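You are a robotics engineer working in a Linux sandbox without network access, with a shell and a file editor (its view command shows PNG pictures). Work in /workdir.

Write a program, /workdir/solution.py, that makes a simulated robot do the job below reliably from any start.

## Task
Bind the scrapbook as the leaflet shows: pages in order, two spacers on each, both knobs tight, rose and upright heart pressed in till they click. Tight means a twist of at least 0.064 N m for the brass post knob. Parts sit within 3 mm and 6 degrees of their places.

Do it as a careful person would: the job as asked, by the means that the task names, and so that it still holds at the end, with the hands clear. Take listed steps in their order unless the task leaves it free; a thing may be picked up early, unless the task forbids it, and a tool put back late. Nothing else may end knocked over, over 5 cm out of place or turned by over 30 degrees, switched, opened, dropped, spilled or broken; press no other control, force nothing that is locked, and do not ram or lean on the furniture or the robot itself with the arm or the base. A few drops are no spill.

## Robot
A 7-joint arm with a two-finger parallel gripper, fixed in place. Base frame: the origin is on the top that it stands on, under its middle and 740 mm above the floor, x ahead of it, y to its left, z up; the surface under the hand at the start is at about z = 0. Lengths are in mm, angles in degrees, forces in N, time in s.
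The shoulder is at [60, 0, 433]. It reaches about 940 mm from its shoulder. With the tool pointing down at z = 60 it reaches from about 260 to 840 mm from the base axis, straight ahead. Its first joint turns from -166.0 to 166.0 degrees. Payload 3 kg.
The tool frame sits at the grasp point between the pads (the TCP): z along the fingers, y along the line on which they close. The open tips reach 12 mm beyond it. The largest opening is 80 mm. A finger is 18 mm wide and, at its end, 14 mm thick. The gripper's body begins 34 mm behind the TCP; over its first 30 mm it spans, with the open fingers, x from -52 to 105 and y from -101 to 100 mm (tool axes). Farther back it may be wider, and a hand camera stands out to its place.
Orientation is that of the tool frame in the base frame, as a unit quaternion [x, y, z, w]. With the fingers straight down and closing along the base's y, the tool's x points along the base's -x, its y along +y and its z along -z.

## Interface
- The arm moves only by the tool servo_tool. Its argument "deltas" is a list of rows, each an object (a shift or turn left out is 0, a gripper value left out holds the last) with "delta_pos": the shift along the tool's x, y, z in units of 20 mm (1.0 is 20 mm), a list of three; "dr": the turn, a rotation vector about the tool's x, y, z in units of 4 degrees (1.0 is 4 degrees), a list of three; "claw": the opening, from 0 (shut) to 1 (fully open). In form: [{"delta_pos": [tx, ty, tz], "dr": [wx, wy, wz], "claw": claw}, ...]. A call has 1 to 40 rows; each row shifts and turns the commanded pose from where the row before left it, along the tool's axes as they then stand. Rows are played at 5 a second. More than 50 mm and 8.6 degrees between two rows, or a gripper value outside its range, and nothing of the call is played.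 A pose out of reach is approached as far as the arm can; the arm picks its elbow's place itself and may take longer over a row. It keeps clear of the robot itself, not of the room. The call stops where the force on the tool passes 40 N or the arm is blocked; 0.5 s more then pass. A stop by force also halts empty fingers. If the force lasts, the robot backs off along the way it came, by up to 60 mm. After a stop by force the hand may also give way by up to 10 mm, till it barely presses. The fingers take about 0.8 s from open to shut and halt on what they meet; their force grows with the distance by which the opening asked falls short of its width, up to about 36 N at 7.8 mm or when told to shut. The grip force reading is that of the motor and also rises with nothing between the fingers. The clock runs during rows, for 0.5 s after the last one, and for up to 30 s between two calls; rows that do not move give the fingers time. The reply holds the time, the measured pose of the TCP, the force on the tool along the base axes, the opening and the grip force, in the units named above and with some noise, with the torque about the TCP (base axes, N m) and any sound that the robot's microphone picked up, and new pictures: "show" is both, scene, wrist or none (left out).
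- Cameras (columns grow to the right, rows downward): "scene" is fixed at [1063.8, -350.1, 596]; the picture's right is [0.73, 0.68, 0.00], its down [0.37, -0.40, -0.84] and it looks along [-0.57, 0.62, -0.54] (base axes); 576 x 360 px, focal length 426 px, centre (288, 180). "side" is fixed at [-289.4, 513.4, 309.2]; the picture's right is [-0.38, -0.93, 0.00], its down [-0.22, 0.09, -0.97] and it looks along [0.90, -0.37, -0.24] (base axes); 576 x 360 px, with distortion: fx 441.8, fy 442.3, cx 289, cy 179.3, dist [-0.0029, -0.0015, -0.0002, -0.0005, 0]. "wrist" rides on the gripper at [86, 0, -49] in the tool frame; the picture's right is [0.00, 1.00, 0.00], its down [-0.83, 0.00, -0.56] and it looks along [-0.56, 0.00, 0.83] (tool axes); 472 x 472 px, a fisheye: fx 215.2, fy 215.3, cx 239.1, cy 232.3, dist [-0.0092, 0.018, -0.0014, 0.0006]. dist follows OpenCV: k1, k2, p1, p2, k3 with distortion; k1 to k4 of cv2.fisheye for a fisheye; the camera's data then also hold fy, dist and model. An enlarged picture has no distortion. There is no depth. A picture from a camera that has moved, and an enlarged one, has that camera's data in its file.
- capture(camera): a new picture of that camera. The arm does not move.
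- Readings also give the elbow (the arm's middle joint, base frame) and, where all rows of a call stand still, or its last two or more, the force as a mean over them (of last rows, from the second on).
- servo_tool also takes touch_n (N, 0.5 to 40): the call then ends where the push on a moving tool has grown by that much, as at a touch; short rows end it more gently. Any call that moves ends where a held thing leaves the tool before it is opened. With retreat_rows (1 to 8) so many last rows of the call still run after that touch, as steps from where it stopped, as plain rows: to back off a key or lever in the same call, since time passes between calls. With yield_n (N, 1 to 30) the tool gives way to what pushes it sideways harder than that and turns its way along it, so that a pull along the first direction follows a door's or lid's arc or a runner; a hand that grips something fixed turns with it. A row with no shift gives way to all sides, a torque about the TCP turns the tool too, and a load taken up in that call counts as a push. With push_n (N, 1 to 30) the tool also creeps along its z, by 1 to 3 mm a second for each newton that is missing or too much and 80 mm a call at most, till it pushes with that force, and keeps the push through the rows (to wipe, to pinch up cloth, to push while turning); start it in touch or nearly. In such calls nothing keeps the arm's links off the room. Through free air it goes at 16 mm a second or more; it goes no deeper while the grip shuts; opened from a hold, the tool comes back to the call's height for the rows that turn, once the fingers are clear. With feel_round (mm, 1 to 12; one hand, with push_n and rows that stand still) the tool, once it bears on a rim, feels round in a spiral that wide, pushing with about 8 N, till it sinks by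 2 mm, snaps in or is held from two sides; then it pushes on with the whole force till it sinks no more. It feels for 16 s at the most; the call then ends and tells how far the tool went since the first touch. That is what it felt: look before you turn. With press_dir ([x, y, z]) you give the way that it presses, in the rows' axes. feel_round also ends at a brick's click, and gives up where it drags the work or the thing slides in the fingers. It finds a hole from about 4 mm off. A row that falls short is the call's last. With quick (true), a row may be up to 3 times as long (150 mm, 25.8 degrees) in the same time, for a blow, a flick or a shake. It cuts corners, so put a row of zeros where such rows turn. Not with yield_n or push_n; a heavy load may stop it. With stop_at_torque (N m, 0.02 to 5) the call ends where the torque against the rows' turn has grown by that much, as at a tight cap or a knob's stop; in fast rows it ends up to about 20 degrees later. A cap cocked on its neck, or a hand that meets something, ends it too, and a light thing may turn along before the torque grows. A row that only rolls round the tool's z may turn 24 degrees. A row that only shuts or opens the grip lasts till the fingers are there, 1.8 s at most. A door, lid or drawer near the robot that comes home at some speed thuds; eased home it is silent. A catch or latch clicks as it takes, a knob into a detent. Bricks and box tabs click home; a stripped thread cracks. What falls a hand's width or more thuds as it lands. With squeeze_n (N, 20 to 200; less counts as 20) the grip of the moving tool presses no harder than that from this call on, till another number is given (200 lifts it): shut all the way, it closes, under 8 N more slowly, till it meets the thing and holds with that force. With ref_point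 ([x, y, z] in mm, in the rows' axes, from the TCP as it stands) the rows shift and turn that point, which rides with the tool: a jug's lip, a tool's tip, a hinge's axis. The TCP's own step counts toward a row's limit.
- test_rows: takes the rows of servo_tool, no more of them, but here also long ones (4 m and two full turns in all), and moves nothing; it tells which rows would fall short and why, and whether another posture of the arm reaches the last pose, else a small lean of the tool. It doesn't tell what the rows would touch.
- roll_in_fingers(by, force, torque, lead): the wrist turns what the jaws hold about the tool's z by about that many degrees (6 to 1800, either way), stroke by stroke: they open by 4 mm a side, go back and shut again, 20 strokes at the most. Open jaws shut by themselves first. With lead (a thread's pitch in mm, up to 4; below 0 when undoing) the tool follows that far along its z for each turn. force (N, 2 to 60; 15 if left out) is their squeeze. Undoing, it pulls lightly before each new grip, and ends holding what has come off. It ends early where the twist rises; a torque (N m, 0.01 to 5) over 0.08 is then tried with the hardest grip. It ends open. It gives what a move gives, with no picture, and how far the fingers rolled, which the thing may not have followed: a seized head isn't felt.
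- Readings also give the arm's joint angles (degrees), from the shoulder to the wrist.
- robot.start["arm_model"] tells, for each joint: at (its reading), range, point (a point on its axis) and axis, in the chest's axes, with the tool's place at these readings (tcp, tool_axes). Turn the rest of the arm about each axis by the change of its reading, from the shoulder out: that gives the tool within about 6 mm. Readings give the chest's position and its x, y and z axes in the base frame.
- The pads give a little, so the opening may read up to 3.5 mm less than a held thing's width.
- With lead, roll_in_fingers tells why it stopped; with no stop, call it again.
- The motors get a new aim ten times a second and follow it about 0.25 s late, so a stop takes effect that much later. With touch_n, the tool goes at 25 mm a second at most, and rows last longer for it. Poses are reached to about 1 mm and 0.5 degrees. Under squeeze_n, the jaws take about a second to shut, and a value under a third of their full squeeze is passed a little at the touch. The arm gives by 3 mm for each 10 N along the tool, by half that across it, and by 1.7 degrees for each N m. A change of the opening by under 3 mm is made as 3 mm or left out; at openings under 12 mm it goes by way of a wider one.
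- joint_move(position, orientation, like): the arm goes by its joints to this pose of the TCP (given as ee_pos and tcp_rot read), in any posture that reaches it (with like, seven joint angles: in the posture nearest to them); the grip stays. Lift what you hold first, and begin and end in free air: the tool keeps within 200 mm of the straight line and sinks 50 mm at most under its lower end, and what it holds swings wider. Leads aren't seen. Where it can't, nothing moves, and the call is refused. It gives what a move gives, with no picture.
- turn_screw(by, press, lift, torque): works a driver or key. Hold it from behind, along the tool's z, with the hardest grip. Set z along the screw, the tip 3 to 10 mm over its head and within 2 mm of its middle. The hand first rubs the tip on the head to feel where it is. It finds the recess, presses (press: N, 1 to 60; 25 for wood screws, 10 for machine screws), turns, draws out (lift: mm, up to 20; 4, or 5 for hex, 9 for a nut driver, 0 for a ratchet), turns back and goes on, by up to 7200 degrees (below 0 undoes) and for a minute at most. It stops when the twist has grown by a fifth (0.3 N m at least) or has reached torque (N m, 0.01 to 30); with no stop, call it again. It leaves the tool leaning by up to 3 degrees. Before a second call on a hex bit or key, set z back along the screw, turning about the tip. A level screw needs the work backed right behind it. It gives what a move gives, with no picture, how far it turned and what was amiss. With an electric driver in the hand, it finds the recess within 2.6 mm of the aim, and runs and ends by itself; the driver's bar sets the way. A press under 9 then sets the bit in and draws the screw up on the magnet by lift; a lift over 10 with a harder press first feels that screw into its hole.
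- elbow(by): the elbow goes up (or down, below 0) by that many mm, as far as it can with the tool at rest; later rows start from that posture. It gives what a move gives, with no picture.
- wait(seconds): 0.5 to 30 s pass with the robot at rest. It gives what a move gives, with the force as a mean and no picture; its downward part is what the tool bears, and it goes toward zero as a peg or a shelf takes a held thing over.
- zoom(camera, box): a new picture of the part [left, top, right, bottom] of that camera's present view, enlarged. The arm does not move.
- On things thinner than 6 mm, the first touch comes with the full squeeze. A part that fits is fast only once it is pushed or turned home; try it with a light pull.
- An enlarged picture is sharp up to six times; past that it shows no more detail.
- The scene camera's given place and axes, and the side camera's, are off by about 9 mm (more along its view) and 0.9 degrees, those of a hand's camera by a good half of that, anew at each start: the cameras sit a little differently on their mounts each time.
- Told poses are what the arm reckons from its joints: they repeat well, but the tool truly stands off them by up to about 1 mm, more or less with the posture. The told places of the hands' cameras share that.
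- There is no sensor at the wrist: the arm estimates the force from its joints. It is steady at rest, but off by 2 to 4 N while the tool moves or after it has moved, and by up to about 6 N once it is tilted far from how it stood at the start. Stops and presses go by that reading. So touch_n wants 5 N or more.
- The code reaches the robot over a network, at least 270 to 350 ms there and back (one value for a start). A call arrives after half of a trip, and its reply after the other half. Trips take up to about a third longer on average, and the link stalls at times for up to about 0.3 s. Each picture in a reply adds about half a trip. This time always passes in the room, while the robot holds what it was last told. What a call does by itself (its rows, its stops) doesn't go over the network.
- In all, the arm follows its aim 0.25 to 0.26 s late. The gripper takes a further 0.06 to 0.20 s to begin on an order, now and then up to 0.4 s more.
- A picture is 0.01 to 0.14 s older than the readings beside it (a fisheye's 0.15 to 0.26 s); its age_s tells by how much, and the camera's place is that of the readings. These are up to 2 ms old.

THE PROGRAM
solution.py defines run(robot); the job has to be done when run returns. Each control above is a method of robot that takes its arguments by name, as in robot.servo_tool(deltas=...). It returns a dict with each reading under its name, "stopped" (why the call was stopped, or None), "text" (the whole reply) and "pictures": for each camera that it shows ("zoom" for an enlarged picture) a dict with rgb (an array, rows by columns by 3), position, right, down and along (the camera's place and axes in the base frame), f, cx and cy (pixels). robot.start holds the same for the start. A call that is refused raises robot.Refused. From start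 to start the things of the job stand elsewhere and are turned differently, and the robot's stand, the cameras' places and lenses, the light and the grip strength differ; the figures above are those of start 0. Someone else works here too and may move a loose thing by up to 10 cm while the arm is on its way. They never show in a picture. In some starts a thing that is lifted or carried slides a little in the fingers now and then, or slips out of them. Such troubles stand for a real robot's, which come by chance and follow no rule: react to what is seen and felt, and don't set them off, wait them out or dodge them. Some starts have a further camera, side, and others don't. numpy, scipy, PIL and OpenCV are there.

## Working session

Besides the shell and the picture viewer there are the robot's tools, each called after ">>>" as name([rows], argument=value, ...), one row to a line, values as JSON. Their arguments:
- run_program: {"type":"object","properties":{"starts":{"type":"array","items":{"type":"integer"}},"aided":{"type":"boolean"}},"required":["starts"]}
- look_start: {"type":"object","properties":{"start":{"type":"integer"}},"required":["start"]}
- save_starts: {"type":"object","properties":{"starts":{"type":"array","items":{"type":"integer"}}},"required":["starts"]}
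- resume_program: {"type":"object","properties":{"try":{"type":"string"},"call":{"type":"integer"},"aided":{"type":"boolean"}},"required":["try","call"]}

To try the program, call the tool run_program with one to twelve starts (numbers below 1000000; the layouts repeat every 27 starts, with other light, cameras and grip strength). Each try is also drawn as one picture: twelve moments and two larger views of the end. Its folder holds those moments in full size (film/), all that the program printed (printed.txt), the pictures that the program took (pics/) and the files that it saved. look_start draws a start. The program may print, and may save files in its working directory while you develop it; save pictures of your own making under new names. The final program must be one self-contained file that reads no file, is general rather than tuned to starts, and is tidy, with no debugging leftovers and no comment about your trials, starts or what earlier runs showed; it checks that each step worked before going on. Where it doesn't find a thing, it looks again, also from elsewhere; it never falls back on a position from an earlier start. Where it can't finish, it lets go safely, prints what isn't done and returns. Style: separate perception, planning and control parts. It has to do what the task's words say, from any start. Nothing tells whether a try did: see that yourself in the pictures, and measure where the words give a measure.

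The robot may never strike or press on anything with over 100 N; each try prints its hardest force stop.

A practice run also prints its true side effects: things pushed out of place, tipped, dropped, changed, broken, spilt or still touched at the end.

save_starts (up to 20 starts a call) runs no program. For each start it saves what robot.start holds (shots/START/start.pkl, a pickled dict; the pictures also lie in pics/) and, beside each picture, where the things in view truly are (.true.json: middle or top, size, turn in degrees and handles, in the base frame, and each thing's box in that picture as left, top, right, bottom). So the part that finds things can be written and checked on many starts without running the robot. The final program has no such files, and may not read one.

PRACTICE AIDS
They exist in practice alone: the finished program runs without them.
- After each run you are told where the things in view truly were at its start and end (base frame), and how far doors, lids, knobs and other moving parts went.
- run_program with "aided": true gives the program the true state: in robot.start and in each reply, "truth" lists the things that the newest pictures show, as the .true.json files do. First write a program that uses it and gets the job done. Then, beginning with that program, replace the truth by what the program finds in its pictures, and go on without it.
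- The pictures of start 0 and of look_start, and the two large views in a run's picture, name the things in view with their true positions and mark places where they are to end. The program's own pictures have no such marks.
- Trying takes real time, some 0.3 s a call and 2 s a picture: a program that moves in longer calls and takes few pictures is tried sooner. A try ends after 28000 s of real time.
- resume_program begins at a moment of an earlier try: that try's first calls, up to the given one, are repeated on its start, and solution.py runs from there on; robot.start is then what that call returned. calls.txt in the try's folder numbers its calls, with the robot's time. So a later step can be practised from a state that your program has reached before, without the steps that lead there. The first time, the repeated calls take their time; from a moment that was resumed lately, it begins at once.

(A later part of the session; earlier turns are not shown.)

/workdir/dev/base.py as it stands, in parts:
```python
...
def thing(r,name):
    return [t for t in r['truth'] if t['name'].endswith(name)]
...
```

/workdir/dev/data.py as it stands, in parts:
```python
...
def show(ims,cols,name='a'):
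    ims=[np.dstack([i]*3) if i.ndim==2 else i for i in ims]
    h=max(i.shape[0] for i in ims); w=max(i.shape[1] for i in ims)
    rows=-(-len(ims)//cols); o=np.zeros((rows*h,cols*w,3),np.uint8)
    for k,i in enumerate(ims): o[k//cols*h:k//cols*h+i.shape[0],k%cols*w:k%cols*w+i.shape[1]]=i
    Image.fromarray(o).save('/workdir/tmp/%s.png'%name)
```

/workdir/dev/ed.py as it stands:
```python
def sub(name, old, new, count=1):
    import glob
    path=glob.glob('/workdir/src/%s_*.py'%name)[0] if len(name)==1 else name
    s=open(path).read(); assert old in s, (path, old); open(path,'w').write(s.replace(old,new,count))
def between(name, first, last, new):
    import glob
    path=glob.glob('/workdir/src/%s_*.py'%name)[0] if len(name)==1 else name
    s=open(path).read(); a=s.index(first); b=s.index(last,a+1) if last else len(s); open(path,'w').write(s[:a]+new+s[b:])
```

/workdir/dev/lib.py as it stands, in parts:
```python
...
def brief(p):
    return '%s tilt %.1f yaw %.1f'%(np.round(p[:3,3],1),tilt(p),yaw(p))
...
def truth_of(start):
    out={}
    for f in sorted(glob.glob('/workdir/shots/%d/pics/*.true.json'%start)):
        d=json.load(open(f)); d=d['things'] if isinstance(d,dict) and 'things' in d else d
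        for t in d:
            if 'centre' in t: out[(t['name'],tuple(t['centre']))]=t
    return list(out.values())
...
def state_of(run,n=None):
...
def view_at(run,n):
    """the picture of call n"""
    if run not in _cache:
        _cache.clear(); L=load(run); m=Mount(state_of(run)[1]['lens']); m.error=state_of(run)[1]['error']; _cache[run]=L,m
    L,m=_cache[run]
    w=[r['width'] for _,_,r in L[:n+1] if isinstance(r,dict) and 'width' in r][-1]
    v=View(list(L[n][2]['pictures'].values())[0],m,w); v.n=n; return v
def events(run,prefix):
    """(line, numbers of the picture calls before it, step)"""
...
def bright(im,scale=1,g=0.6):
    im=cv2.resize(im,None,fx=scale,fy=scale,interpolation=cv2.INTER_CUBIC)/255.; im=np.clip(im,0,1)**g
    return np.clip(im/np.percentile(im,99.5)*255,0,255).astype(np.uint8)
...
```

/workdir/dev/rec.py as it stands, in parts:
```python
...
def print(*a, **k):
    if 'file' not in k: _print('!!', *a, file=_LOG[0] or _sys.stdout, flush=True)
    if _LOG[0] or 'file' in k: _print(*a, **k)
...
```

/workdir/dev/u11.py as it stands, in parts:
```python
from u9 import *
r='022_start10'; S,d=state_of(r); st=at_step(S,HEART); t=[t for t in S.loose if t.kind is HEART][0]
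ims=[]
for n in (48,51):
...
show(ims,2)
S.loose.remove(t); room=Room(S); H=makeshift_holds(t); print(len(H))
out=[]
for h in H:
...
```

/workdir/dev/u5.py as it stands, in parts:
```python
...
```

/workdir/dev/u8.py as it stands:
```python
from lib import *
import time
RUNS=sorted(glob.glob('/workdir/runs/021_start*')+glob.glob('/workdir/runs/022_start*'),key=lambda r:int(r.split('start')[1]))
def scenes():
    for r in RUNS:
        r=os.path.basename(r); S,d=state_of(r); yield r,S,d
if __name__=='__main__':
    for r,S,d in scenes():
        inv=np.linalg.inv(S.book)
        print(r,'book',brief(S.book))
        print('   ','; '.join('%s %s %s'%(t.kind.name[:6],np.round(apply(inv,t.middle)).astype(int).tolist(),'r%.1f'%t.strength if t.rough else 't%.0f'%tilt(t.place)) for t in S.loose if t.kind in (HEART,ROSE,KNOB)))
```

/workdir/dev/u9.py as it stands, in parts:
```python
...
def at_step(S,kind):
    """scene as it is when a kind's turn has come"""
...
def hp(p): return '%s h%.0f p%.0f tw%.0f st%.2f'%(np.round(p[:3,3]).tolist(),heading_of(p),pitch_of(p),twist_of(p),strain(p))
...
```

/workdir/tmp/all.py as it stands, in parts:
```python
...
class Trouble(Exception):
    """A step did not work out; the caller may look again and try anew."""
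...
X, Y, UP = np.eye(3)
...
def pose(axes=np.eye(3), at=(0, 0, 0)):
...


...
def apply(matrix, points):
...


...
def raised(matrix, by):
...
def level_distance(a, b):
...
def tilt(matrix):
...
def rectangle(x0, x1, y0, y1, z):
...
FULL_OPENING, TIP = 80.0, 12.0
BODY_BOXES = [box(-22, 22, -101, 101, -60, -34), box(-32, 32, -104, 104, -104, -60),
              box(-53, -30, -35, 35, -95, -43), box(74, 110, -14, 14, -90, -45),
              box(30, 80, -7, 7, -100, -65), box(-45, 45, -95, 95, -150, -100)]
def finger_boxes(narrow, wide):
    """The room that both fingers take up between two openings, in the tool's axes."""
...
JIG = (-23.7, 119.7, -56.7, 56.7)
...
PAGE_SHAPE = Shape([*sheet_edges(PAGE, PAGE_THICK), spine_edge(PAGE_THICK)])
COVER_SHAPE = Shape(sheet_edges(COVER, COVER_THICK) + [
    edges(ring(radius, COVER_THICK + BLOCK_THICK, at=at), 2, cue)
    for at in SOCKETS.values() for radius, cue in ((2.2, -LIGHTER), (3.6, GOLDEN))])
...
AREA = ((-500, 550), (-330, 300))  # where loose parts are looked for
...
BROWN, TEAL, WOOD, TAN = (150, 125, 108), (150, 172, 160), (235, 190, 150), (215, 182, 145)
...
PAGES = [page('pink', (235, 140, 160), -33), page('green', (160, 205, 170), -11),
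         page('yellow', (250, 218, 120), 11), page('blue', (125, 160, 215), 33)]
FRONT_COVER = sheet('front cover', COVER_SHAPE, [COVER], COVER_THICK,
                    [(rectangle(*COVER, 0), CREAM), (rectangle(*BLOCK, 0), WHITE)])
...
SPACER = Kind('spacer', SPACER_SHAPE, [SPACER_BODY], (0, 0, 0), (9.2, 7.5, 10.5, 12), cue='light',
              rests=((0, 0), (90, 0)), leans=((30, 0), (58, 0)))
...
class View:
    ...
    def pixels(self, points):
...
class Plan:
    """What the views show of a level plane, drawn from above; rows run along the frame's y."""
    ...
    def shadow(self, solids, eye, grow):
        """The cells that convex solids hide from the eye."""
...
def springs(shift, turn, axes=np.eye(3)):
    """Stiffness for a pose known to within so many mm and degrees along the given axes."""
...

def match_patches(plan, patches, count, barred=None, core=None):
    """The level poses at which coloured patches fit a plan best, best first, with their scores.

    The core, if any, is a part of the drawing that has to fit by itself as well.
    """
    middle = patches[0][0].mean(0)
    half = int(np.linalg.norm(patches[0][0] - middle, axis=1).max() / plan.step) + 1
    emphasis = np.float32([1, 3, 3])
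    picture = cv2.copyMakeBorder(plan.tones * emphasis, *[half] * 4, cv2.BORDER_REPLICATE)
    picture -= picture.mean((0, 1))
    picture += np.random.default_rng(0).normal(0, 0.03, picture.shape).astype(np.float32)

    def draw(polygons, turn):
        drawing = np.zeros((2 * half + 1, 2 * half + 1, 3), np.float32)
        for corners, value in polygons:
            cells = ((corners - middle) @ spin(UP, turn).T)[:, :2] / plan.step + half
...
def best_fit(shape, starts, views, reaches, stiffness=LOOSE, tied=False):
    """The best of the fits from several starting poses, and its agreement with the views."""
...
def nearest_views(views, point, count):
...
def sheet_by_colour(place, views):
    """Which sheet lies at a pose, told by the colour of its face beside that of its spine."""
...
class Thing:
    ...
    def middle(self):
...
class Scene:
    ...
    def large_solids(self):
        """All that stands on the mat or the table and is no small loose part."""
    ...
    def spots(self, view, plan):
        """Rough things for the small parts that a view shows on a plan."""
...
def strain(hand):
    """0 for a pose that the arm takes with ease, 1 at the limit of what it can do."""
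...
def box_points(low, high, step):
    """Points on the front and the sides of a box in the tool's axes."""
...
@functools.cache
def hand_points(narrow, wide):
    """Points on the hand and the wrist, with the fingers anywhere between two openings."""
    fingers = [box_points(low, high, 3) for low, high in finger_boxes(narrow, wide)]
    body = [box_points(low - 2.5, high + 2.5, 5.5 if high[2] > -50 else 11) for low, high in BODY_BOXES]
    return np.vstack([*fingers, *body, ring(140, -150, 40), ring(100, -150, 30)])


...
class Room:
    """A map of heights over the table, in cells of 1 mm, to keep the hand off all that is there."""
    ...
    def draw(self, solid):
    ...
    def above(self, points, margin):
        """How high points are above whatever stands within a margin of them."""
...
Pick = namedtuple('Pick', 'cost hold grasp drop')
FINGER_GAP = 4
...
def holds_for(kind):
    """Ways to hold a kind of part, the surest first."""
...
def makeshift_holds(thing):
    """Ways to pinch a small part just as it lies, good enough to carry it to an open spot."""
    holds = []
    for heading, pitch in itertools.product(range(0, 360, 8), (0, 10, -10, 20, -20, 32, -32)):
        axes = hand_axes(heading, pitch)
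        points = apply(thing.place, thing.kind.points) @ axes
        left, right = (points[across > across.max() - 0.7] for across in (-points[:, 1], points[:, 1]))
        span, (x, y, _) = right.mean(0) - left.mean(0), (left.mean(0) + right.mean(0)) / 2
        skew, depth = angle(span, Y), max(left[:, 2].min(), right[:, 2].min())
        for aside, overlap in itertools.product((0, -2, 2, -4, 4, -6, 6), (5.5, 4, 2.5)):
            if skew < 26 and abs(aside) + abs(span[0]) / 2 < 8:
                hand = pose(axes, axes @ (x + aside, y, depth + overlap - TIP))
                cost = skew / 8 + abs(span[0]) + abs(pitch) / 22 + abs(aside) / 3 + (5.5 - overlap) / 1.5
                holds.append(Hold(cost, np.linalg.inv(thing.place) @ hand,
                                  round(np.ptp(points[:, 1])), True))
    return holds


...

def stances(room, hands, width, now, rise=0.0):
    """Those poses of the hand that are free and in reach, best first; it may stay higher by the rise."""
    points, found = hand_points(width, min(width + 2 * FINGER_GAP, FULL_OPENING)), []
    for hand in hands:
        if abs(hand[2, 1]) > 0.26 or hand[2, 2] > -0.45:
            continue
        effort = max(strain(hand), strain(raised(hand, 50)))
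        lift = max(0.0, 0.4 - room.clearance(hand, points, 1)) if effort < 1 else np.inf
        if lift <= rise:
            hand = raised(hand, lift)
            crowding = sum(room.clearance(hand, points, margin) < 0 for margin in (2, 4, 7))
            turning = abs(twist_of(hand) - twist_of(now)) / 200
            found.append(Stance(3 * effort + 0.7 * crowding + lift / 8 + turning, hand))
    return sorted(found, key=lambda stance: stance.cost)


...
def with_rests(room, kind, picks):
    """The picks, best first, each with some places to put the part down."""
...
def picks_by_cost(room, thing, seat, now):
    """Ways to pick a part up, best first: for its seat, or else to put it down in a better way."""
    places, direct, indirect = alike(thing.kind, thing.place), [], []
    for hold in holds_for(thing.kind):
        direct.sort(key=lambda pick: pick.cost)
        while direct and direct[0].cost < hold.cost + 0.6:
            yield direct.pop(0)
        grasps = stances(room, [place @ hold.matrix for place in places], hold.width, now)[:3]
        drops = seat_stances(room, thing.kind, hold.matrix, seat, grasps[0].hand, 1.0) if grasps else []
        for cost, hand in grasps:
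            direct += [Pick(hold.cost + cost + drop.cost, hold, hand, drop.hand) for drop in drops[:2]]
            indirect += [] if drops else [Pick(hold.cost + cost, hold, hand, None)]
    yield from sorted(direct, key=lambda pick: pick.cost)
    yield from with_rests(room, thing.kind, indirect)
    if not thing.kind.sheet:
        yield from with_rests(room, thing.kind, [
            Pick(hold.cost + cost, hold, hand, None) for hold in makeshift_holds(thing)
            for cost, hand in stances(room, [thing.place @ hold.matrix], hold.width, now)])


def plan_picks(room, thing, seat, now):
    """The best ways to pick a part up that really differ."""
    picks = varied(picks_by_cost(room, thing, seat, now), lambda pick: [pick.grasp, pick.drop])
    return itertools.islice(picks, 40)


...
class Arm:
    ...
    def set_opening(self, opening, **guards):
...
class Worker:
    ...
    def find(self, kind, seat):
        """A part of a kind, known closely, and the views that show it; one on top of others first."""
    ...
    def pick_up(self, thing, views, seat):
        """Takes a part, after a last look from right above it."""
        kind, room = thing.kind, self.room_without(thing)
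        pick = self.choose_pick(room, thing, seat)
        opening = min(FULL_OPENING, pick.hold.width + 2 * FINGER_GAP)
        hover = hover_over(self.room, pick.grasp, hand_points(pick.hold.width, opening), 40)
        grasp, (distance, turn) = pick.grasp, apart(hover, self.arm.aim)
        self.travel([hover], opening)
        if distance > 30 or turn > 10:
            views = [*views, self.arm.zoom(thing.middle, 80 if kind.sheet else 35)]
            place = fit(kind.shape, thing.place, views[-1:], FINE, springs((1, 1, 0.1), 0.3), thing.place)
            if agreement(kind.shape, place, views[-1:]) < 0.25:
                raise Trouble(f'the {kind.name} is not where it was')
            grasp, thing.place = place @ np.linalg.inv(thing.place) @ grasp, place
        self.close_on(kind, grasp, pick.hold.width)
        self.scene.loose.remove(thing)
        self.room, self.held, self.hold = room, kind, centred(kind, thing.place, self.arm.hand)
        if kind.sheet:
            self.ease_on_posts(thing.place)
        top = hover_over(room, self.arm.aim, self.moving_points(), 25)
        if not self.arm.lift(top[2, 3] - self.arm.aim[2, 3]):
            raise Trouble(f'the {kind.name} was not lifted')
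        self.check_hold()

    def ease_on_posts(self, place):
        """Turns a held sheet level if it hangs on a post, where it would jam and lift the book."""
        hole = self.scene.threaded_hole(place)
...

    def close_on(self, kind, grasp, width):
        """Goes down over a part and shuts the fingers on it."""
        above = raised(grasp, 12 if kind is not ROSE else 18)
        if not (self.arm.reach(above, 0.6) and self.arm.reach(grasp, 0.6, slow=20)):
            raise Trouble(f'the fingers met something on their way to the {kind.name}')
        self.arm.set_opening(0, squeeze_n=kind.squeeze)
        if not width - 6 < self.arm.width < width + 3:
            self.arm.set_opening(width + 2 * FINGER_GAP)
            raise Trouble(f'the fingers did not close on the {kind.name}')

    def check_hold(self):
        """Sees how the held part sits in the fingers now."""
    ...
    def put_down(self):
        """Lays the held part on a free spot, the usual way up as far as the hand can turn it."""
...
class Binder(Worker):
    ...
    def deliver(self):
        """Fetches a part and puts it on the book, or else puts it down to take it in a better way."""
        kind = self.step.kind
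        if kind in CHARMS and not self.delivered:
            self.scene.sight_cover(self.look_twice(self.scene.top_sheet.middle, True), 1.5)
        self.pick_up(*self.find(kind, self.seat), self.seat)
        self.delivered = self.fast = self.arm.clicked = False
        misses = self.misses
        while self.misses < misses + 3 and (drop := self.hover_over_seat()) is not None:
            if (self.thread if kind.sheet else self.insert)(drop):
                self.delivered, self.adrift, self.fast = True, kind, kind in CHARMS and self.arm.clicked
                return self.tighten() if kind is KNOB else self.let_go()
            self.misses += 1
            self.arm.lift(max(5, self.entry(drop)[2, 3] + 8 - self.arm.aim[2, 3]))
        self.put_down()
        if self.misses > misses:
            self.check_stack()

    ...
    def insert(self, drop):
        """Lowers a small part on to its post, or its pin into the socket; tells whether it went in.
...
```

View /workdir/tmp/a.png

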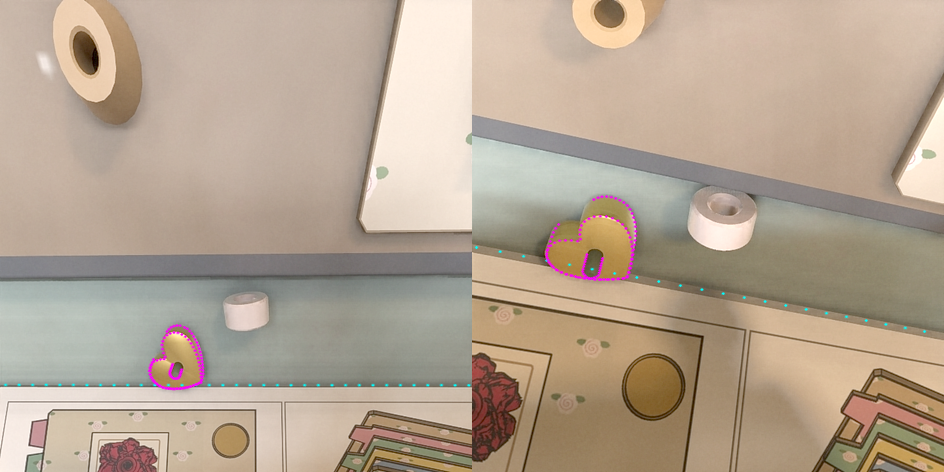

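```bash
cd /workdir; cat > tmp/e3.py <<'EOF'
import sys; sys.path.insert(0,'dev')
from ed import *
sub('f',"itertools.product(range(0, 360, 8), (0, 10, -10, 20, -20, 32, -32)):","itertools.product(range(0, 360, 5), (*range(-16, 17, 4), 23, -23, 32, -32, 42)):")
sub('f',"""                                  round(np.ptp(points[:, 1])), True))
    return holds""","""                                  round(np.ptp(points[:, 1])), True))
    return sorted(holds, key=lambda hold: hold.cost)""")
between('f',"        yield from with_rests(room, thing.kind, [\n","def plan_picks",'''        picks = (Pick(hold.cost + cost, hold, hand, None) for hold in makeshift_holds(thing)
                 for cost, hand in stances(room, [thing.place @ hold.matrix], hold.width, now))
        yield from with_rests(room, thing.kind, itertools.islice(picks, 300))


''')
sub('h','''        """Takes a part, after a last look from right above it."""''','''        """Takes a part, after a last look from right above it; tells whether the hold is a sure one."""''')
sub('h',"        self.close_on(kind, grasp, pick.hold.width)\n","        self.close_on(kind, grasp, pick.hold.width, pick.hold.makeshift)\n")
sub('h',"""            raise Trouble(f'the {kind.name} was not lifted')
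        self.check_hold()
""","""            raise Trouble(f'the {kind.name} was not lifted')
        if not pick.hold.makeshift or self.arm.width < 5:
            self.check_hold()
        return not pick.hold.makeshift
""")
sub('h',"def close_on(self, kind, grasp, width):","def close_on(self, kind, grasp, width, makeshift=False):")
sub('h',"""        self.arm.set_opening(0, squeeze_n=kind.squeeze)
        if not width - 6 < self.arm.width < width + 3:""","""        self.arm.set_opening(0, squeeze_n=20 if makeshift else kind.squeeze)
        if not (5 if makeshift else width - 6) < self.arm.width < width + 3:""")
sub('h',"""        self.pick_up(*self.find(kind, self.seat), self.seat)
        self.delivered""","""        if not self.pick_up(*self.find(kind, self.seat), self.seat):
            return self.put_down()
        self.delivered""")
EOF
python tmp/e3.py; cd dev; python u9.py heart | grep -v " direct"; cat u7.py; cat > u12.py <<'EOF'
from u9 import *
r='021_start13'; S,d=state_of(r,40)
ev=events(r,'< take_stock')[0]; V=[view_at(r,n) for n in ev[1][-3:]]
S.loose=[t for t in S.loose if t.kind.sheet]
frame=raised(S.book,4); plan=Plan(V,frame,*AREA,3.5); barred=plan.shadow(S.large_solids(),frame[:3,3]+1e5*UP,10)
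for name,patches in (('brown',[(rectangle(*JIG,0),BROWN)]+FRONT_COVER.patches),('teal',[(rectangle(*JIG,0),TEAL)]+FRONT_COVER.patches)):
  for s,p in match_patches(plan,patches,5,barred):
    near=nearest_views(V,apply(p,FRONT_COVER.middle),2)
    q,sc=best_fit(COVER_SHAPE,[raised(p,-4),raised(p,-12)],near,(8,6,5,4,3,2,2),springs(8,3))
    print(name,round(s,2),brief(p),'->',brief(q),round(sc,2),sheet_by_colour(q,near).name)
print([t for t in truth_of(13) if 'front' in t['name']])
EOF
python u12.py
```

```text
021_start1 n6 MAKESHIFT tilt 41 at [231.  59.   7.] cost 4.7 t41 w25 at [10.8, 1.5, 6.4] z [-0.67, -0.22, -0.7] | [641.0, 316.0, 24.0] h-120 p-4 tw212 st0.00 2s
021_start6 n6 MAKESHIFT tilt 42 at [-136.   57.    7.] cost 3.9 t42 w25 at [8.8, 1.6, 6.1] z [-0.72, -0.23, -0.65] | [304.0, 645.0, 25.0] h0 p-8 tw293 st0.00 2s
021_start7 n6 MAKESHIFT tilt 41 at [260.  61.   7.] cost 3.6 t41 w25 at [-3.8, -2.0, 8.7] z [0.43, 0.28, -0.86] | [609.0, 402.0, 25.0] h-135 p-12 tw189 st0.00 2s
021_start8 n6 MAKESHIFT tilt 38 at [303.  59.   8.] cost 2.8 t33 w22 at [-2.9, -2.9, 7.1] z [0.1, 0.54, -0.84] | [505.0, -19.0, 25.0] h145 p4 tw148 st0.00 1s
022_start10 NONE [173. 214.  -7.] t180 4s
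022_start11 n6 MAKESHIFT tilt 41 at [232. 129.   7.] cost 6.2 t41 w20 at [4.0, 1.6, 6.7] z [0.0, -0.66, -0.75] | [585.0, 332.0, 24.0] h-145 p0 tw183 st0.00 5s
022_start12 n6 MAKESHIFT tilt 41 at [105. 129.   7.] cost 4.4 t41 w25 at [-1.7, -1.7, 8.3] z [-0.62, 0.24, -0.75] | [502.0, -41.0, 26.0] h-105 p-0 tw260 st0.00 2s
021_start13 n6 MAKESHIFT tilt 91 at [-136.  122.   10.] cost 5.8 t109 w25 at [8.1, -0.6, 3.6] z [-0.86, 0.25, 0.45] | [602.0, 443.0, 17.0] h-95 p-8 tw228 st0.00 3s
021_start15 n6 MAKESHIFT tilt 42 at [252.  59.   7.] cost 2.4 t42 w25 at [-4.3, -1.9, 7.2] z [0.85, 0.27, -0.45] | [478.0, -90.0, 26.0] h-90 p23 tw271 st0.00 2s
021_start17 n6 MAKESHIFT tilt 42 at [252.  -4.   7.] cost 3.7 t42 w21 at [2.5, 1.7, 8.1] z [-0.18, -0.66, -0.73] | [698.0, 367.0, 26.0] h-70 p-16 tw265 st0.00 2s
import sys; sys.path.insert(0,'dev')
from lib import *
from u5 import exams
NAMES={'pearl spacer':SPACER,'brass post knob':KNOB,'red paper rose':ROSE}
def build():
    D=[]
    for run in sorted(glob.glob('runs/02[12]_*'),key=lambda r:int(r.split('start')[1])):
        run=os.path.basename(run); s=int(run.split('start')[1]); S,d=state_of(run)
        T=[(NAMES[t['name']].cue,np.array(t['centre'])) for t in truth_of(s) if t['name'] in NAMES]+[('yellow',t.middle) for t in S.loose if t.kind is HEART]
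        if s==12: T.append(('light',np.array([765,143,4.])))
        def pack(v,frame,area,step):
            p=Plan([v],frame,*area,step); return dict(frame=frame,corner=p.corner,step=step,tones=p.tones.astype(np.float16),seen=p.seen,eye=v.eye)
        close=[(e['at'],pack(view_at(run,e['P'][0]),pose(at=e['at']),((-70,70),(-70,70)),1)) for e in exams(run) if e['P']]
        P=events(run,'< take_stock')[0][1][-3:]
        D.append(dict(run=run,s=s,T=T,close=close,wide=[(view_at(run,n).lens,view_at(run,n).width) for n in P]))
    pickle.dump(D,open('tmp/spots.pkl','wb'))
def unpack(d):
    p=Plan.__new__(Plan); p.frame,p.corner,p.step,p.tones,p.seen=d['frame'],d['corner'],d['step'],d['tones'].astype(np.float32),d['seen']; return p
class E: pass
def score(wide=True,verbose=True):
    D=pickle.load(open('tmp/spots.pkl','rb')); errs=[]; miss=[]; false=[]; wm=[]; wf=[]; st=[]
    for d in D:
        S,sd=state_of(d['run']); S.loose=[t for t in S.loose if t.kind.sheet]; inv=np.linalg.inv(S.book)
        if d['s']==13: S.loose.append(Thing(FRONT_COVER,level_pose((424,395,11),0)))
        for at,pd in d['close']:
            v=E(); v.eye=pd['eye']; sp=S.spots(v,unpack(pd))
            for cue,c in d['T']:
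                if level_distance(c,at)<15:
                    e=min([level_distance(x.middle,c) for x in sp if x.kind.cue==cue],default=99)
                    errs.append(e) if e<9 else miss.append((d['s'],cue,c.astype(int).tolist()))
            false+=[(d['s'],x.kind.cue,np.round(apply(inv,x.middle)[:2]).astype(int).tolist(),round(x.strength,1)) for x in sp if level_distance(x.middle,at)<46 and min(level_distance(x.middle,c) for _,c in d['T'])>9]
        if wide:
            m=Mount(sd['lens']); m.error=sd['error']; V=[View(l,m,w) for l,w in d['wide']]
            S.spot_all(V); sp=[t for t in S.loose if not t.kind.sheet]
            for cue,c in d['T']:
                hit=[x for x in sp if x.kind.cue==cue and level_distance(x.middle,c)<12]
                st.append(round(hit[0].strength,1)) if hit else wm.append((d['s'],cue,np.round(apply(inv,c)).astype(int).tolist()))
            wf+=[(d['s'],x.kind.cue[0],*np.round(apply(inv,x.middle)[:2]).astype(int).tolist(),round(x.strength,1)) for x in sp if min(level_distance(x.middle,c) for _,c in d['T'])>12]
    print('close: n',len(errs),'err',np.percentile(errs,(50,90,100)).round(1),'miss',miss,'\n false',false)
    if wide: print('wide: strengths',np.percentile(st,(0,5,50)),'miss',wm,'\n false',wf)
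if __name__=='__main__':
    if not os.path.exists('tmp/spots.pkl'): build()
    score()
brown 0.48 [428.9 367.4  14.9] tilt 0.0 yaw 12.0 -> [425.3 376.6  11.4] tilt 0.6 yaw 0.4 0.35 front cover
brown 0.48 [ 18.3 279.4  14.9] tilt 0.0 yaw -0.0 -> [ 20.2 277.8  15. ] tilt 4.6 yaw -0.8 0.26 front cover
brown 0.48 [428.9 390.8  14.9] tilt 0.0 yaw -12.0 -> [426.2 393.6  12.3] tilt 10.7 yaw -9.4 0.33 front cover
brown 0.47 [ 43.8 494.1  14.9] tilt 0.0 yaw 84.0 -> [ 48.3 494.   15.6] tilt 4.9 yaw 90.3 0.09 front cover
brown 0.47 [243.8 111.4  14.9] tilt 0.0 yaw 180.0 -> [241.  110.2   3.6] tilt 3.5 yaw -179.8 0.24 front cover
teal 0.34 [424.3 394.9  14.9] tilt 0.0 yaw -0.0 -> [425.3 394.5  11.2] tilt 0.3 yaw 0.2 0.74 front cover
teal 0.34 [456.8 428.6  14.9] tilt 0.0 yaw -84.0 -> [458.5 427.7  10.8] tilt 1.9 yaw -90.2 0.33 front cover
teal 0.33 [459.8 428.6  14.9] tilt 0.0 yaw -96.0 -> [458.5 427.8  10.8] tilt 1.8 yaw -90.2 0.33 front cover
teal 0.3 [376.8 373.9  14.9] tilt 0.0 yaw 180.0 -> [376.8 373.4   5.9] tilt 10.0 yaw 179.1 0.17 front cover
teal 0.29 [501.8 333.1  14.9] tilt 0.0 yaw 96.0 -> [495.3 333.9  -9.7] tilt 14.8 yaw 93.1 0.29 front cover
[{'name': 'front cover', 'centre': [472.0, 395.0, 17.0], 'size': [126.0, 96.0, 12.0], 'yaw': 0.0, 'tilt': 0, 'foot_top_z': [11.0, 23.0], 'box': [209, 260, 249, 295]}]
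```

```bash
cd /workdir; cat > tmp/e4.py <<'EOF'
import sys; sys.path.insert(0,'dev')
from ed import *
sub('e',"def match_patches(plan, patches, count, barred=None, core=None):","def match_patches(plan, patches, count, barred=None, core=None, hue_weight=3.0):")
sub('e',"emphasis = np.float32([1, 3, 3])","emphasis = np.float32([1, hue_weight, hue_weight])")
EOF
python tmp/e4.py; cd dev; cat > u12.py <<'EOF'
from u9 import *
for r,S,d in scenes():
  s=int(r.split('start')[1]); T=[t for t in truth_of(s) if 'front' in t['name']][0]
  ev=events(r,'< take_stock')[0]; V=[view_at(r,n) for n in ev[1][-3:]]
  cov=[t for t in S.loose if t.kind is FRONT_COVER]
  c=apply(cov[0].place,(48,0,0)) if cov else T['centre']
  S.loose=[t for t in S.loose if t.kind in PAGES]
  frame=raised(S.book,4); plan=Plan(V,frame,*AREA,3.5); barred=plan.shadow(S.large_solids(),frame[:3,3]+1e5*UP,10)
  out=[]
  for hw in (3,1,0.3):
    M=match_patches(plan,[(rectangle(*JIG,0),BROWN)]+FRONT_COVER.patches,6,barred,hue_weight=hw)
    out.append(' '.join('%.2f/%.0f'%(sc,level_distance(apply(p,(48,0,0)),c)) for sc,p in M[:4]))
  print(s,' | '.join(out))
EOF
python u12.py
```

```text
1 0.67/3 0.66/3 0.63/6 0.61/6 | 0.72/3 0.71/3 0.67/3 0.65/3 | 0.73/3 0.72/3 0.68/3 0.66/3
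4 0.65/5 0.61/5 0.58/12 0.57/12 | 0.71/5 0.68/5 0.62/8 0.61/8 | 0.72/5 0.70/5 0.63/8 0.62/8
5 0.60/6 0.60/6 0.54/10 0.53/10 | 0.70/3 0.70/3 0.60/6 0.59/6 | 0.71/3 0.71/3 0.61/6 0.61/6
6 0.60/5 0.57/12 0.55/12 0.55/5 | 0.68/5 0.65/5 0.61/8 0.60/8 | 0.69/5 0.67/5 0.62/8 0.61/8
7 0.62/5 0.59/5 0.55/12 0.55/12 | 0.70/5 0.67/5 0.60/8 0.59/8 | 0.71/5 0.69/5 0.61/8 0.60/8
8 0.61/5 0.61/5 0.52/9 0.52/9 | 0.70/3 0.70/3 0.58/9 0.58/9 | 0.72/3 0.72/3 0.59/5 0.59/9
10 0.59/5 0.55/5 0.54/12 0.53/12 | 0.66/5 0.63/5 0.58/8 0.57/8 | 0.67/5 0.65/5 0.59/8 0.58/8
11 0.68/5 0.63/5 0.59/8 0.58/8 | 0.73/5 0.71/5 0.61/8 0.61/8 | 0.75/2 0.72/2 0.62/5 0.62/8
12 0.64/5 0.64/5 0.54/8 0.54/8 | 0.72/5 0.71/5 0.60/8 0.60/8 | 0.73/5 0.73/5 0.61/5 0.61/8
13 0.48/18 0.48/422 0.48/15 0.47/448 | 0.64/4 0.61/4 0.56/11 0.55/11 | 0.67/4 0.64/4 0.58/11 0.57/8
14 0.65/5 0.60/5 0.55/8 0.55/8 | 0.71/5 0.68/5 0.59/8 0.59/8 | 0.72/5 0.70/5 0.60/8 0.59/8
15 0.48/4 0.46/11 0.42/11 0.42/297 | 0.70/1 0.67/1 0.59/7 0.57/7 | 0.74/1 0.71/1 0.61/7 0.59/7
16 0.60/5 0.59/5 0.50/8 0.50/8 | 0.70/2 0.70/2 0.57/5 0.57/5 | 0.72/2 0.72/2 0.59/5 0.59/5
17 0.65/5 0.60/5 0.56/12 0.55/12 | 0.71/5 0.68/5 0.60/8 0.60/8 | 0.72/5 0.70/5 0.61/8 0.60/8
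18 0.64/5 0.60/5 0.57/11 0.57/11 | 0.71/5 0.68/5 0.62/8 0.61/8 | 0.72/5 0.70/5 0.62/8 0.62/8
19 0.72/1 0.69/1 0.69/6 0.66/6 | 0.75/1 0.73/1 0.70/4 0.69/4 | 0.75/1 0.74/1 0.70/4 0.69/4
```

```bash
cd /workdir; cat > tmp/e4.py <<'EOF'
import sys; sys.path.insert(0,'dev')
from ed import *
between('e',"    patches = [(rectangle(*JIG, 0), BROWN)] * (kind","    for starts in guesses",'''    if kind is FRONT_COVER:  # it has no colour of its own, but is lighter than all that it lies on
        matches = match_patches(plan, [(rectangle(*JIG, 0), BROWN), *kind.patches], 5, barred, hue_weight=0.5)
    else:
        matches = match_patches(plan, kind.patches, 5, barred)
    guesses = [[raised(start, -4), raised(start, -12)] for likeness, start in matches if likeness > 0.4]
''')
EOF
python tmp/e4.py; cd dev; sed -i 's/^show.*//; s/\[:12\]/[:8]/' u11.py; python u11.py; cd ..; python dev/u7.py; python - <<'EOF'
import sys; sys.path.insert(0,'dev')
from lib import *
S,d=state_of('022_start10'); inv=np.linalg.inv(S.book)
print([(np.round(apply(inv,t.middle)).tolist(),round(tilt(t.place))) for t in S.loose if t.kind is SPACER])
print([np.round(apply(inv,t['centre'])).tolist() for t in truth_of(10) if 'spacer' in t['name']])
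EOF
```

```text
20328
(np.float64(-1.1507929460227757), '[695.0, 404.0, 16.0] h-90 p-8 tw239 st0.10', array([-56., -38., -40.]), 21)
(np.float64(-1.192995018836001), '[695.0, 409.0, 17.0] h-90 p-12 tw240 st0.03', array([112.,   0., -42.]), 21)
(np.float64(-1.9652802246066159), '[695.0, 408.0, 17.0] h90 p32 tw65 st0.54', array([-56.,   0., -40.]), 21)
(np.float64(-2.1040645412893646), '[698.0, 399.0, 13.0] h105 p32 tw81 st0.21', array([-9., 11., 12.]), 22)
(np.float64(-2.2331889014515554), '[698.0, 400.0, 16.0] h-75 p-12 tw256 st0.21', array([112.,  16., -42.]), 22)
(np.float64(-2.372799265950036), '[695.0, 407.0, 16.0] h-90 p-12 tw240 st0.01', array([112.,   0., -42.]), 21)
(np.float64(-2.431032611008405), '[695.0, 407.0, 16.0] h-95 p-12 tw235 st0.00', array([112., -11., -42.]), 21)
(np.float64(-2.478894674483115), '[696.0, 402.0, 14.0] h100 p32 tw76 st0.32', array([-51., -11., -40.]), 22)
close: n 177 err [1.  2.  4.4] miss [] 
 false [(4, 'light', [-29, 144], 1.6), (4, 'light', [-28, 144], 1.5), (13, 'yellow', [176, 149], 1.2), (16, 'yellow', [178, 143], 1.1), (19, 'yellow', [177, 149], 2.0)]
wide: strengths [1.1 1.4 2.3] miss [(11, 'light', [35, -140, -7]), (16, 'light', [-22, -95, -4])] 
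 false [(5, 'y', 178, 143, 1.3), (10, 'y', 177, 141, 1.2), (13, 'y', 178, 141, 1.0), (16, 'y', 178, 142, 1.2), (17, 'y', 179, 141, 1.1), (19, 'y', 176, 148, 2.7)]
[([143.0, 195.0, -3.0], 90), ([-56.0, 118.0, 4.0], 0), ([-144.0, 122.0, 4.0], 0), ([-225.0, 86.0, 4.0], 0), ([-104.0, 24.0, 4.0], 0), ([-68.0, -154.0, -7.0], 0), ([104.0, -136.0, -7.0], 0)]
[[-67.0, -154.0, -7.0], [105.0, -136.0, -7.0], [-104.0, 25.0, 4.0], [-172.0, 159.0, 4.0], [-56.0, 119.0, 4.0], [-144.0, 122.0, 4.0], [-225.0, 86.0, 4.0], [142.0, 195.0, -4.0]]
```

```bash
cd /workdir; cat > tmp/e4.py <<'EOF'
import sys; sys.path.insert(0,'dev')
from ed import *
between('f',"def hand_points(narrow, wide):","    return np.vstack([*fingers",'''def hand_points(narrow, wide, berth=2.5):
    """Points on the hand, with a berth round its body and the fingers anywhere between two openings."""
    fingers = [box_points(low, high, 3) for low, high in finger_boxes(narrow, wide)]
    body = [box_points(low - berth, high + berth, 5.5 if high[2] > -50 else 11) for low, high in BODY_BOXES]
''')
sub('f',"def stances(room, hands, width, now, rise=0.0):","def stances(room, hands, width, now, rise=0.0, berth=2.5):")
sub('f',"hand_points(width, min(width + 2 * FINGER_GAP, FULL_OPENING)), []","hand_points(width, min(width + 2 * FINGER_GAP, FULL_OPENING), berth), []")
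between('f',"    if not thing.kind.sheet:\n        picks =","        yield from with_rests(room, thing.kind, itertools",'''    holds = [] if thing.kind.sheet else makeshift_holds(thing)
    for berth in (2.5, 0.5):
        picks = (Pick(hold.cost + cost, hold, hand, None) for hold in holds
                 for cost, hand in stances(room, [thing.place @ hold.matrix], hold.width, now, 0, berth))
''')
EOF
python tmp/e4.py; cd dev; python u9.py heart 10; grep -n "take_stock" ../runs/022_start10/log.txt | cut -c1-700; grep -n -A12 "EXAMINE spacer \[3[45]" ../runs/022_start10/log.txt | grep -v "#" | cut -c1-200;  for k in spacer "pink page" "green page" "yellow page" "blue page" "front cover"; do python u9.py "$k" | grep -v "direct cost [0-3]"; done
```

```text
022_start10 n6 MAKESHIFT tilt 164 at [-140.  103.   11.] cost 6.4 t180 w21 at [-0.4, 1.4, 9.1] z [0.21, -0.0, 0.98] | [695.0, 407.0, 16.0] h-90 p-12 tw240 st0.01 6s
33:< take_stock leaflet [47.5, 223.3, -10.9] t0.2 y-0.4 pink page [250, 372, 18] t1; green page [878, 112, 16] t1; yellow page [320, 183, 18] t0; blue page [819, 318, 17] t0; front cover [583, 321, 18] t1; knob [697, 154, 21] 2.3; knob [699, 209, 21] 2.4; rose [700, 274, 29] 2.5; spacer [298, 282, 17] 1.9; spacer [419, 219, 17] 1.8; spacer [379, 316, 17] 2.0; spacer [467, 314, 17] 1.8; spacer [351, 355, 17] 2.0; spacer [626, 58, 6] 1.5; spacer [453, 41, 6] 1.8; spacer [668, 394, 6] 2.1; knob [696, 401, 10] 2.1 (16.6s)
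90:EXAMINE spacer [351. 355.  17.] 2.03
97-trouble a spacer is not where it was
98-EXAMINE spacer [298. 282.  17.] 1.9
021_start1 n6 INDIRECT tilt 40 at [  15. -198.   -0.] cost 6.2 t90 w16 at [6.0, -0.0, 9.2] z [0.96, -0.0, -0.29] | [298.0, 345.0, 18.0] h-86 p-17 tw224 st0.34 1s
021_start7 n6 INDIRECT tilt 40 at [-182.  126.    9.] cost 7.7 t90 w16 at [-6.0, -0.0, 9.2] z [-0.9, -0.0, -0.44] | [261.0, 147.0, 19.0] h-102 p26 tw211 st0.00 1s
022_start10 n6 INDIRECT tilt 32 at [-94.  82.   8.] cost 9.8 t90 w16 at [-6.0, -0.0, 10.5] z [-0.82, -0.0, -0.57] | [666.0, 389.0, 20.0] h96 p35 tw72 st0.40 6s
022_start11 n6 INDIRECT tilt 40 at [256.  -4.  11.] cost 5.9 t90 w16 at [6.0, -0.0, 9.2] z [0.96, -0.0, -0.29] | [562.0, 393.0, 18.0] h-99 p-17 tw227 st0.00 5s
022_start12 n6 direct cost 6.3 t0 w16 at [6.0, -0.0, 9.2] z [-0.24, -0.0, -0.97] | [767.0, 140.0, 15.0] h130 p-14 tw115 st0.00 5s
021_start13 n6 direct cost 4.4 t0 w16 at [-6.0, -0.0, 9.2] z [0.0, -0.0, -1.0] | [376.0, 418.0, 24.0] h-63 p-0 tw244 st0.00 3s
021_start13 n6 INDIRECT tilt 24 at [-226.  104.    7.] cost 5.0 t91 w16 at [-3.0, -0.0, 9.2] z [-0.72, -0.0, -0.69] | [410.0, 356.0, 26.0] h1 p45 tw300 st0.13 1s
021_start16 n6 direct cost 6.1 t0 w16 at [-0.0, -0.0, 12.0] z [-0.24, -0.0, -0.97] | [764.0, 132.0, 16.0] h133 p-14 tw118 st0.00 1s
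021_start17 n6 MAKESHIFT tilt 46 at [-226.  104.   12.] cost 3.3 t90 w17 at [4.0, 0.0, 8.5] z [0.89, 0.44, -0.12] | [393.0, 393.0, 16.0] h-85 p-8 tw228 st0.00 3s
021_start18 n6 MAKESHIFT tilt 73 at [  59. -155.   -2.] cost 7.7 t90 w17 at [6.0, -0.0, 8.4] z [-0.95, -0.29, 0.13] | [443.0, -322.0, 17.0] h-175 p-8 tw228 st0.00 4s
021_start5 n6 INDIRECT tilt 0 at [-264. -177.  -11.] cost 8.8 t0 w46 at [-9.9, -60.0, 15.6] z [0.6, -0.0, -0.8] | [796.0, -389.0, 32.0] h-72 p37 tw310 st0.88 0s
021_start8 n6 INDIRECT tilt 0 at [-111. -177.  -11.] cost 6.8 t0 w46 at [-9.9, -60.0, 15.6] z [0.6, -0.0, -0.8] | [838.0, 249.0, 30.0] h18 p37 tw361 st0.11 0s
022_start11 n6 direct cost 4.8 t0 w66 at [62.6, -0.0, 41.6] z [0.34, 0.0, -0.94] | [130.0, 330.0, 29.0] h-15 p20 tw255 st0.00 0s
022_start12 n6 direct cost 6.1 t1 w66 at [-67.7, -0.0, 25.3] z [-0.12, -0.0, -0.99] | [792.0, 281.0, 29.0] h126 p-6 tw103 st0.98 0s
021_start16 n6 direct cost 5.0 t1 w66 at [-53.7, -0.0, 31.2] z [-0.24, -0.0, -0.97] | [819.0, 279.0, 31.0] h-147 p-14 tw194 st0.74 0s
021_start4 n6 direct cost 6.1 t0 w66 at [58.6, -0.0, -2.5] z [-0.34, 0.0, -0.94] | [871.0, 142.0, 28.0] h179 p-20 tw168 st0.79 0s
021_start5 n6 direct cost 5.6 t1 w66 at [-77.0, -0.0, 15.6] z [0.0, -0.0, -1.0] | [231.0, -179.0, 25.0] h-43 p1 tw364 st0.80 1s
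021_start8 n6 direct cost 8.0 t1 w46 at [5.3, -60.0, 24.7] z [0.52, 0.0, -0.86] | [274.0, -37.0, 30.0] h-177 p30 tw189 st0.00 0s
022_start10 n6 direct cost 9.5 t1 w46 at [-4.2, 60.0, 18.9] z [-0.24, -0.0, -0.97] | [870.0, 112.0, 27.0] h-177 p-13 tw174 st0.98 0s
022_start12 n6 direct cost 5.6 t8 w66 at [-59.8, -0.0, 3.7] z [0.24, -0.0, -0.97] | [270.0, 70.0, 27.0] h-118 p16 tw209 st0.41 0s
021_start14 n6 direct cost 7.6 t10 w66 at [50.1, -0.0, 0.6] z [-0.34, 0.0, -0.94] | [857.0, 96.0, 29.0] h-177 p-11 tw177 st0.79 0s
021_start15 n6 direct cost 5.3 t0 w66 at [-59.8, -0.0, 3.7] z [0.24, -0.0, -0.97] | [282.0, -58.0, 30.0] h-146 p14 tw221 st0.34 0s
021_start16 n6 direct cost 5.5 t1 w66 at [-77.0, -0.0, 15.6] z [0.0, -0.0, -1.0] | [304.0, 55.0, 27.0] h4 p1 tw351 st0.79 0s
021_start18 n6 direct cost 8.1 t0 w46 at [-4.2, 60.0, 18.9] z [-0.24, -0.0, -0.97] | [201.0, -786.0, 28.0] h95 p-14 tw175 st0.50 0s
021_start1 n6 direct cost 8.0 t0 w46 at [2.2, 60.0, 18.0] z [-0.34, -0.0, -0.94] | [826.0, 287.0, 28.0] h-163 p-20 tw176 st0.64 1s
021_start4 n4 direct cost 9.6 t0 w46 at [-9.9, -60.0, 15.6] z [0.6, -0.0, -0.8] | [830.0, 314.0, 30.0] h7 p37 tw342 st0.46 0s
021_start6 n6 direct cost 4.8 t1 w66 at [-58.6, -0.0, -2.5] z [0.34, -0.0, -0.94] | [448.0, 698.0, 29.0] h17 p20 tw313 st0.46 1s
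021_start7 n6 direct cost 4.5 t0 w66 at [-50.1, -0.0, 0.6] z [0.34, -0.0, -0.94] | [770.0, 355.0, 29.0] h24 p20 tw357 st0.07 0s
022_start10 n5 direct cost 6.4 t0 w66 at [-54.2, -0.0, 38.5] z [-0.34, -0.0, -0.94] | [816.0, 315.0, 28.0] h-138 p-20 tw201 st0.72 0s
022_start11 NONE [393. 171.   5.] t10 0s
021_start13 n6 direct cost 4.4 t0 w66 at [54.2, -0.0, 38.5] z [0.34, 0.0, -0.94] | [738.0, 398.0, 28.0] h-5 p20 tw321 st0.11 0s
021_start14 n6 direct cost 6.5 t0 w66 at [-58.6, -0.0, -2.5] z [0.34, -0.0, -0.94] | [835.0, 293.0, 28.0] h12 p20 tw350 st0.91 0s
021_start17 n4 direct cost 8.8 t9 w46 at [-9.9, 60.0, 15.6] z [0.6, -0.0, -0.8] | [814.0, 347.0, 28.0] h21 p29 tw357 st0.59 0s
021_start18 n6 direct cost 6.4 t1 w66 at [-50.1, -0.0, 0.6] z [0.34, -0.0, -0.94] | [362.0, -765.0, 29.0] h-90 p20 tw337 st0.81 0s
022_start19 n3 direct cost 8.3 t1 w46 at [-9.9, 60.0, 15.6] z [0.6, -0.0, -0.8] | [805.0, 366.0, 30.0] h-1 p37 tw329 st0.50 0s
021_start1 n6 direct cost 4.1 t0 w46 at [-0.0, -60.0, 17.2] z [0.0, 0.0, -1.0] | [520.0, 265.0, 28.0] h-86 p0 tw244 st0.00 1s
022_start19 n6 direct cost 4.7 t0 w46 at [-0.0, -60.0, 17.2] z [0.0, 0.0, -1.0] | [537.0, 359.0, 29.0] h-87 p0 tw236 st0.00 0s
```

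```bash
cd /workdir/dev; sed -n 90,97p ../runs/022_start10/log.txt | cut -c1-170; cat > u13.py <<'EOF'
from u9 import *
ims=[bright(view_at('022_start10',n).lens['rgb']) for n in (72,75)]
r='022_start11'; S,d=state_of(r); st=at_step(S,PAGES[3]); t=[t for t in S.loose if t.kind is PAGES[3]][0]
print(brief(t.place),t.middle,t.place[:3,2],[x for x in truth_of(11) if 'blue' in x['name']])
ev=events(r,'< take_stock')[0]; v=nearest_views([view_at(r,n) for n in ev[1][-3:]],t.middle,1)[0]
im=draw(v,PAGE_SHAPE,t.place,3); u,w=(v.pixels(t.middle)*3).astype(int); ims.append(cv2.resize(im[max(0,w-236):w+236,max(0,u-236):u+236],(472,472))); show(ims,3)
S.loose.remove(t); room=Room(S); out=[]
for h in holds_for(t.kind):
    hand=t.place@h.matrix; P=hand_points(h.width,h.width+8); a=room.above(apply(hand,P),1); out.append((round(max(strain(hand),strain(raised(hand,50))),2),round(a.min(),1),hp(hand),P[a.argmin()].round().tolist(),h.width,round(hand[2,1],2)))
for o in sorted(out,key=lambda o:o[0])[:12]: print(o)
EOF
python u13.py
```

```text
EXAMINE spacer [351. 355.  17.] 2.03
  #64 w173 test_rows deltas=9 every row is in reach
  #65 w176 go deltas=10 t121.8 ; [285.1, 392.6, 111.2] ; F[1.8, -1.0, -2.1] ; mean force: [1.53, -0.98, -2.09] ; w79.9 ; q[37.5, 28.0, 16.4, 141.5, -34.2, 13.6, -64.4]
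  #66 w177 zoom box=[145, 19, 326, 200] 1.44 times; it has an f, cx and cy of its own
  #67 w177 test_rows deltas=5 every row is in reach
  #68 w179 go deltas=6 t124.8 ; [351.0, 354.4, 70.4] ; F[0.4, -2.8, 0.5] ; w79.9 ; q[32.8, 35.3, 10.8, 137.2, -38.3, 10.0, -70.3]
  #69 w180 zoom box=[147, 164, 325, 341] 2.26 times; it has an f, cx and cy of its own
trouble a spacer is not where it was
[787.8 311.5  14.4] tilt 9.7 yaw 65.5 [813.7  365.94  16.41] [0.17 0.   0.99] [{'name': 'blue album page', 'centre': [812.0, 360.0, 16.0], 'size': [132.0, 90.0, 10.0], 'yaw': 65.0, 'tilt': 10, 'foot_top_z': [-1.0, 33.0], 'box': [227, 285, 291, 312]}]
(np.float64(1.01), np.float64(8.4), '[808.0, 348.0, 31.0] h62 p32 tw404 st1.01', [-9.0, 51.0, 12.0], 66, np.float64(-0.15))
(np.float64(1.01), np.float64(-7.5), '[808.0, 348.0, 31.0] h-118 p-32 tw224 st1.01', [112.0, -16.0, -42.0], 66, np.float64(0.15))
(np.float64(1.03), np.float64(7.1), '[808.0, 349.0, 30.0] h62 p32 tw404 st1.03', [-9.0, 51.0, 12.0], 66, np.float64(-0.15))
(np.float64(1.03), np.float64(-8.8), '[808.0, 349.0, 30.0] h-118 p-32 tw224 st1.03', [112.0, -16.0, -42.0], 66, np.float64(0.15))
(np.float64(1.15), np.float64(7.8), '[811.0, 356.0, 30.0] h62 p32 tw404 st1.15', [-9.0, 51.0, 12.0], 66, np.float64(-0.15))
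(np.float64(1.15), np.float64(-8.1), '[811.0, 356.0, 30.0] h-118 p-32 tw224 st1.15', [112.0, -16.0, -42.0], 66, np.float64(0.15))
(np.float64(1.17), np.float64(6.6), '[811.0, 356.0, 29.0] h62 p32 tw404 st1.17', [-9.0, 51.0, 12.0], 66, np.float64(-0.15))
(np.float64(1.17), np.float64(-9.4), '[811.0, 356.0, 29.0] h-118 p-32 tw224 st1.17', [112.0, -16.0, -42.0], 66, np.float64(0.15))
(np.float64(1.19), np.float64(7.3), '[807.0, 347.0, 30.0] h63 p26 tw404 st1.19', [-9.0, 51.0, 12.0], 66, np.float64(-0.15))
(np.float64(1.19), np.float64(3.5), '[807.0, 347.0, 30.0] h-117 p-26 tw224 st1.19', [112.0, -16.0, -42.0], 66, np.float64(0.15))
(np.float64(1.23), np.float64(8.6), '[808.0, 350.0, 31.0] h63 p26 tw404 st1.23', [-9.0, 51.0, 12.0], 66, np.float64(-0.15))
(np.float64(1.23), np.float64(4.8), '[808.0, 350.0, 31.0] h-117 p-26 tw224 st1.23', [112.0, -16.0, -42.0], 66, np.float64(0.15))
```

View /workdir/tmp/a.png

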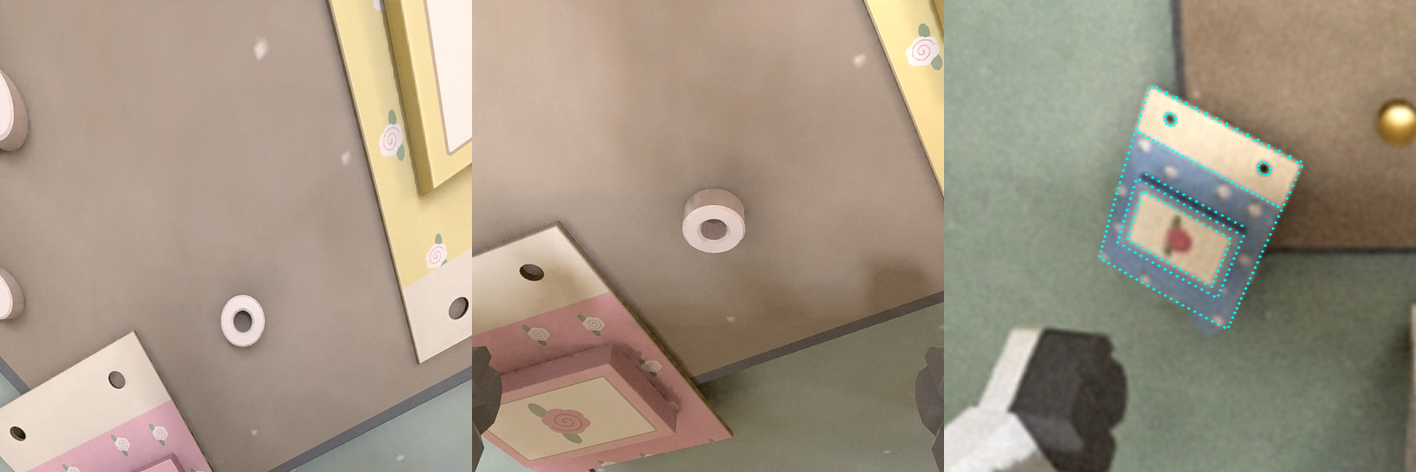

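```bash
cd /workdir/dev; cat > u13.py <<'EOF'
from u9 import *
r='022_start10'; S,d=state_of(r); V=[view_at(r,n) for n in (66,69)]
ims=[bright(v.lens['rgb']) for v in V]
plan=Plan(V[:1],pose(at=(351,355,17)),(-70,70),(-70,70),1)
im=rgb(plan.tones); hid=plan.shadow(S.large_solids(),V[0].eye,2.5); im[hid]//=2
ims.append(cv2.resize(im[::-1],(472,472))); show(ims,3)
print([(t.kind.name,t.middle.round(),t.strength) for t in S.spots(V[0],plan)])
EOF
python u13.py
```

```text
[('spacer', array([378., 316.,  17.]), 2.2664740085601807), ('spacer', array([350., 354.,  17.]), 2.211027145385742)]
```

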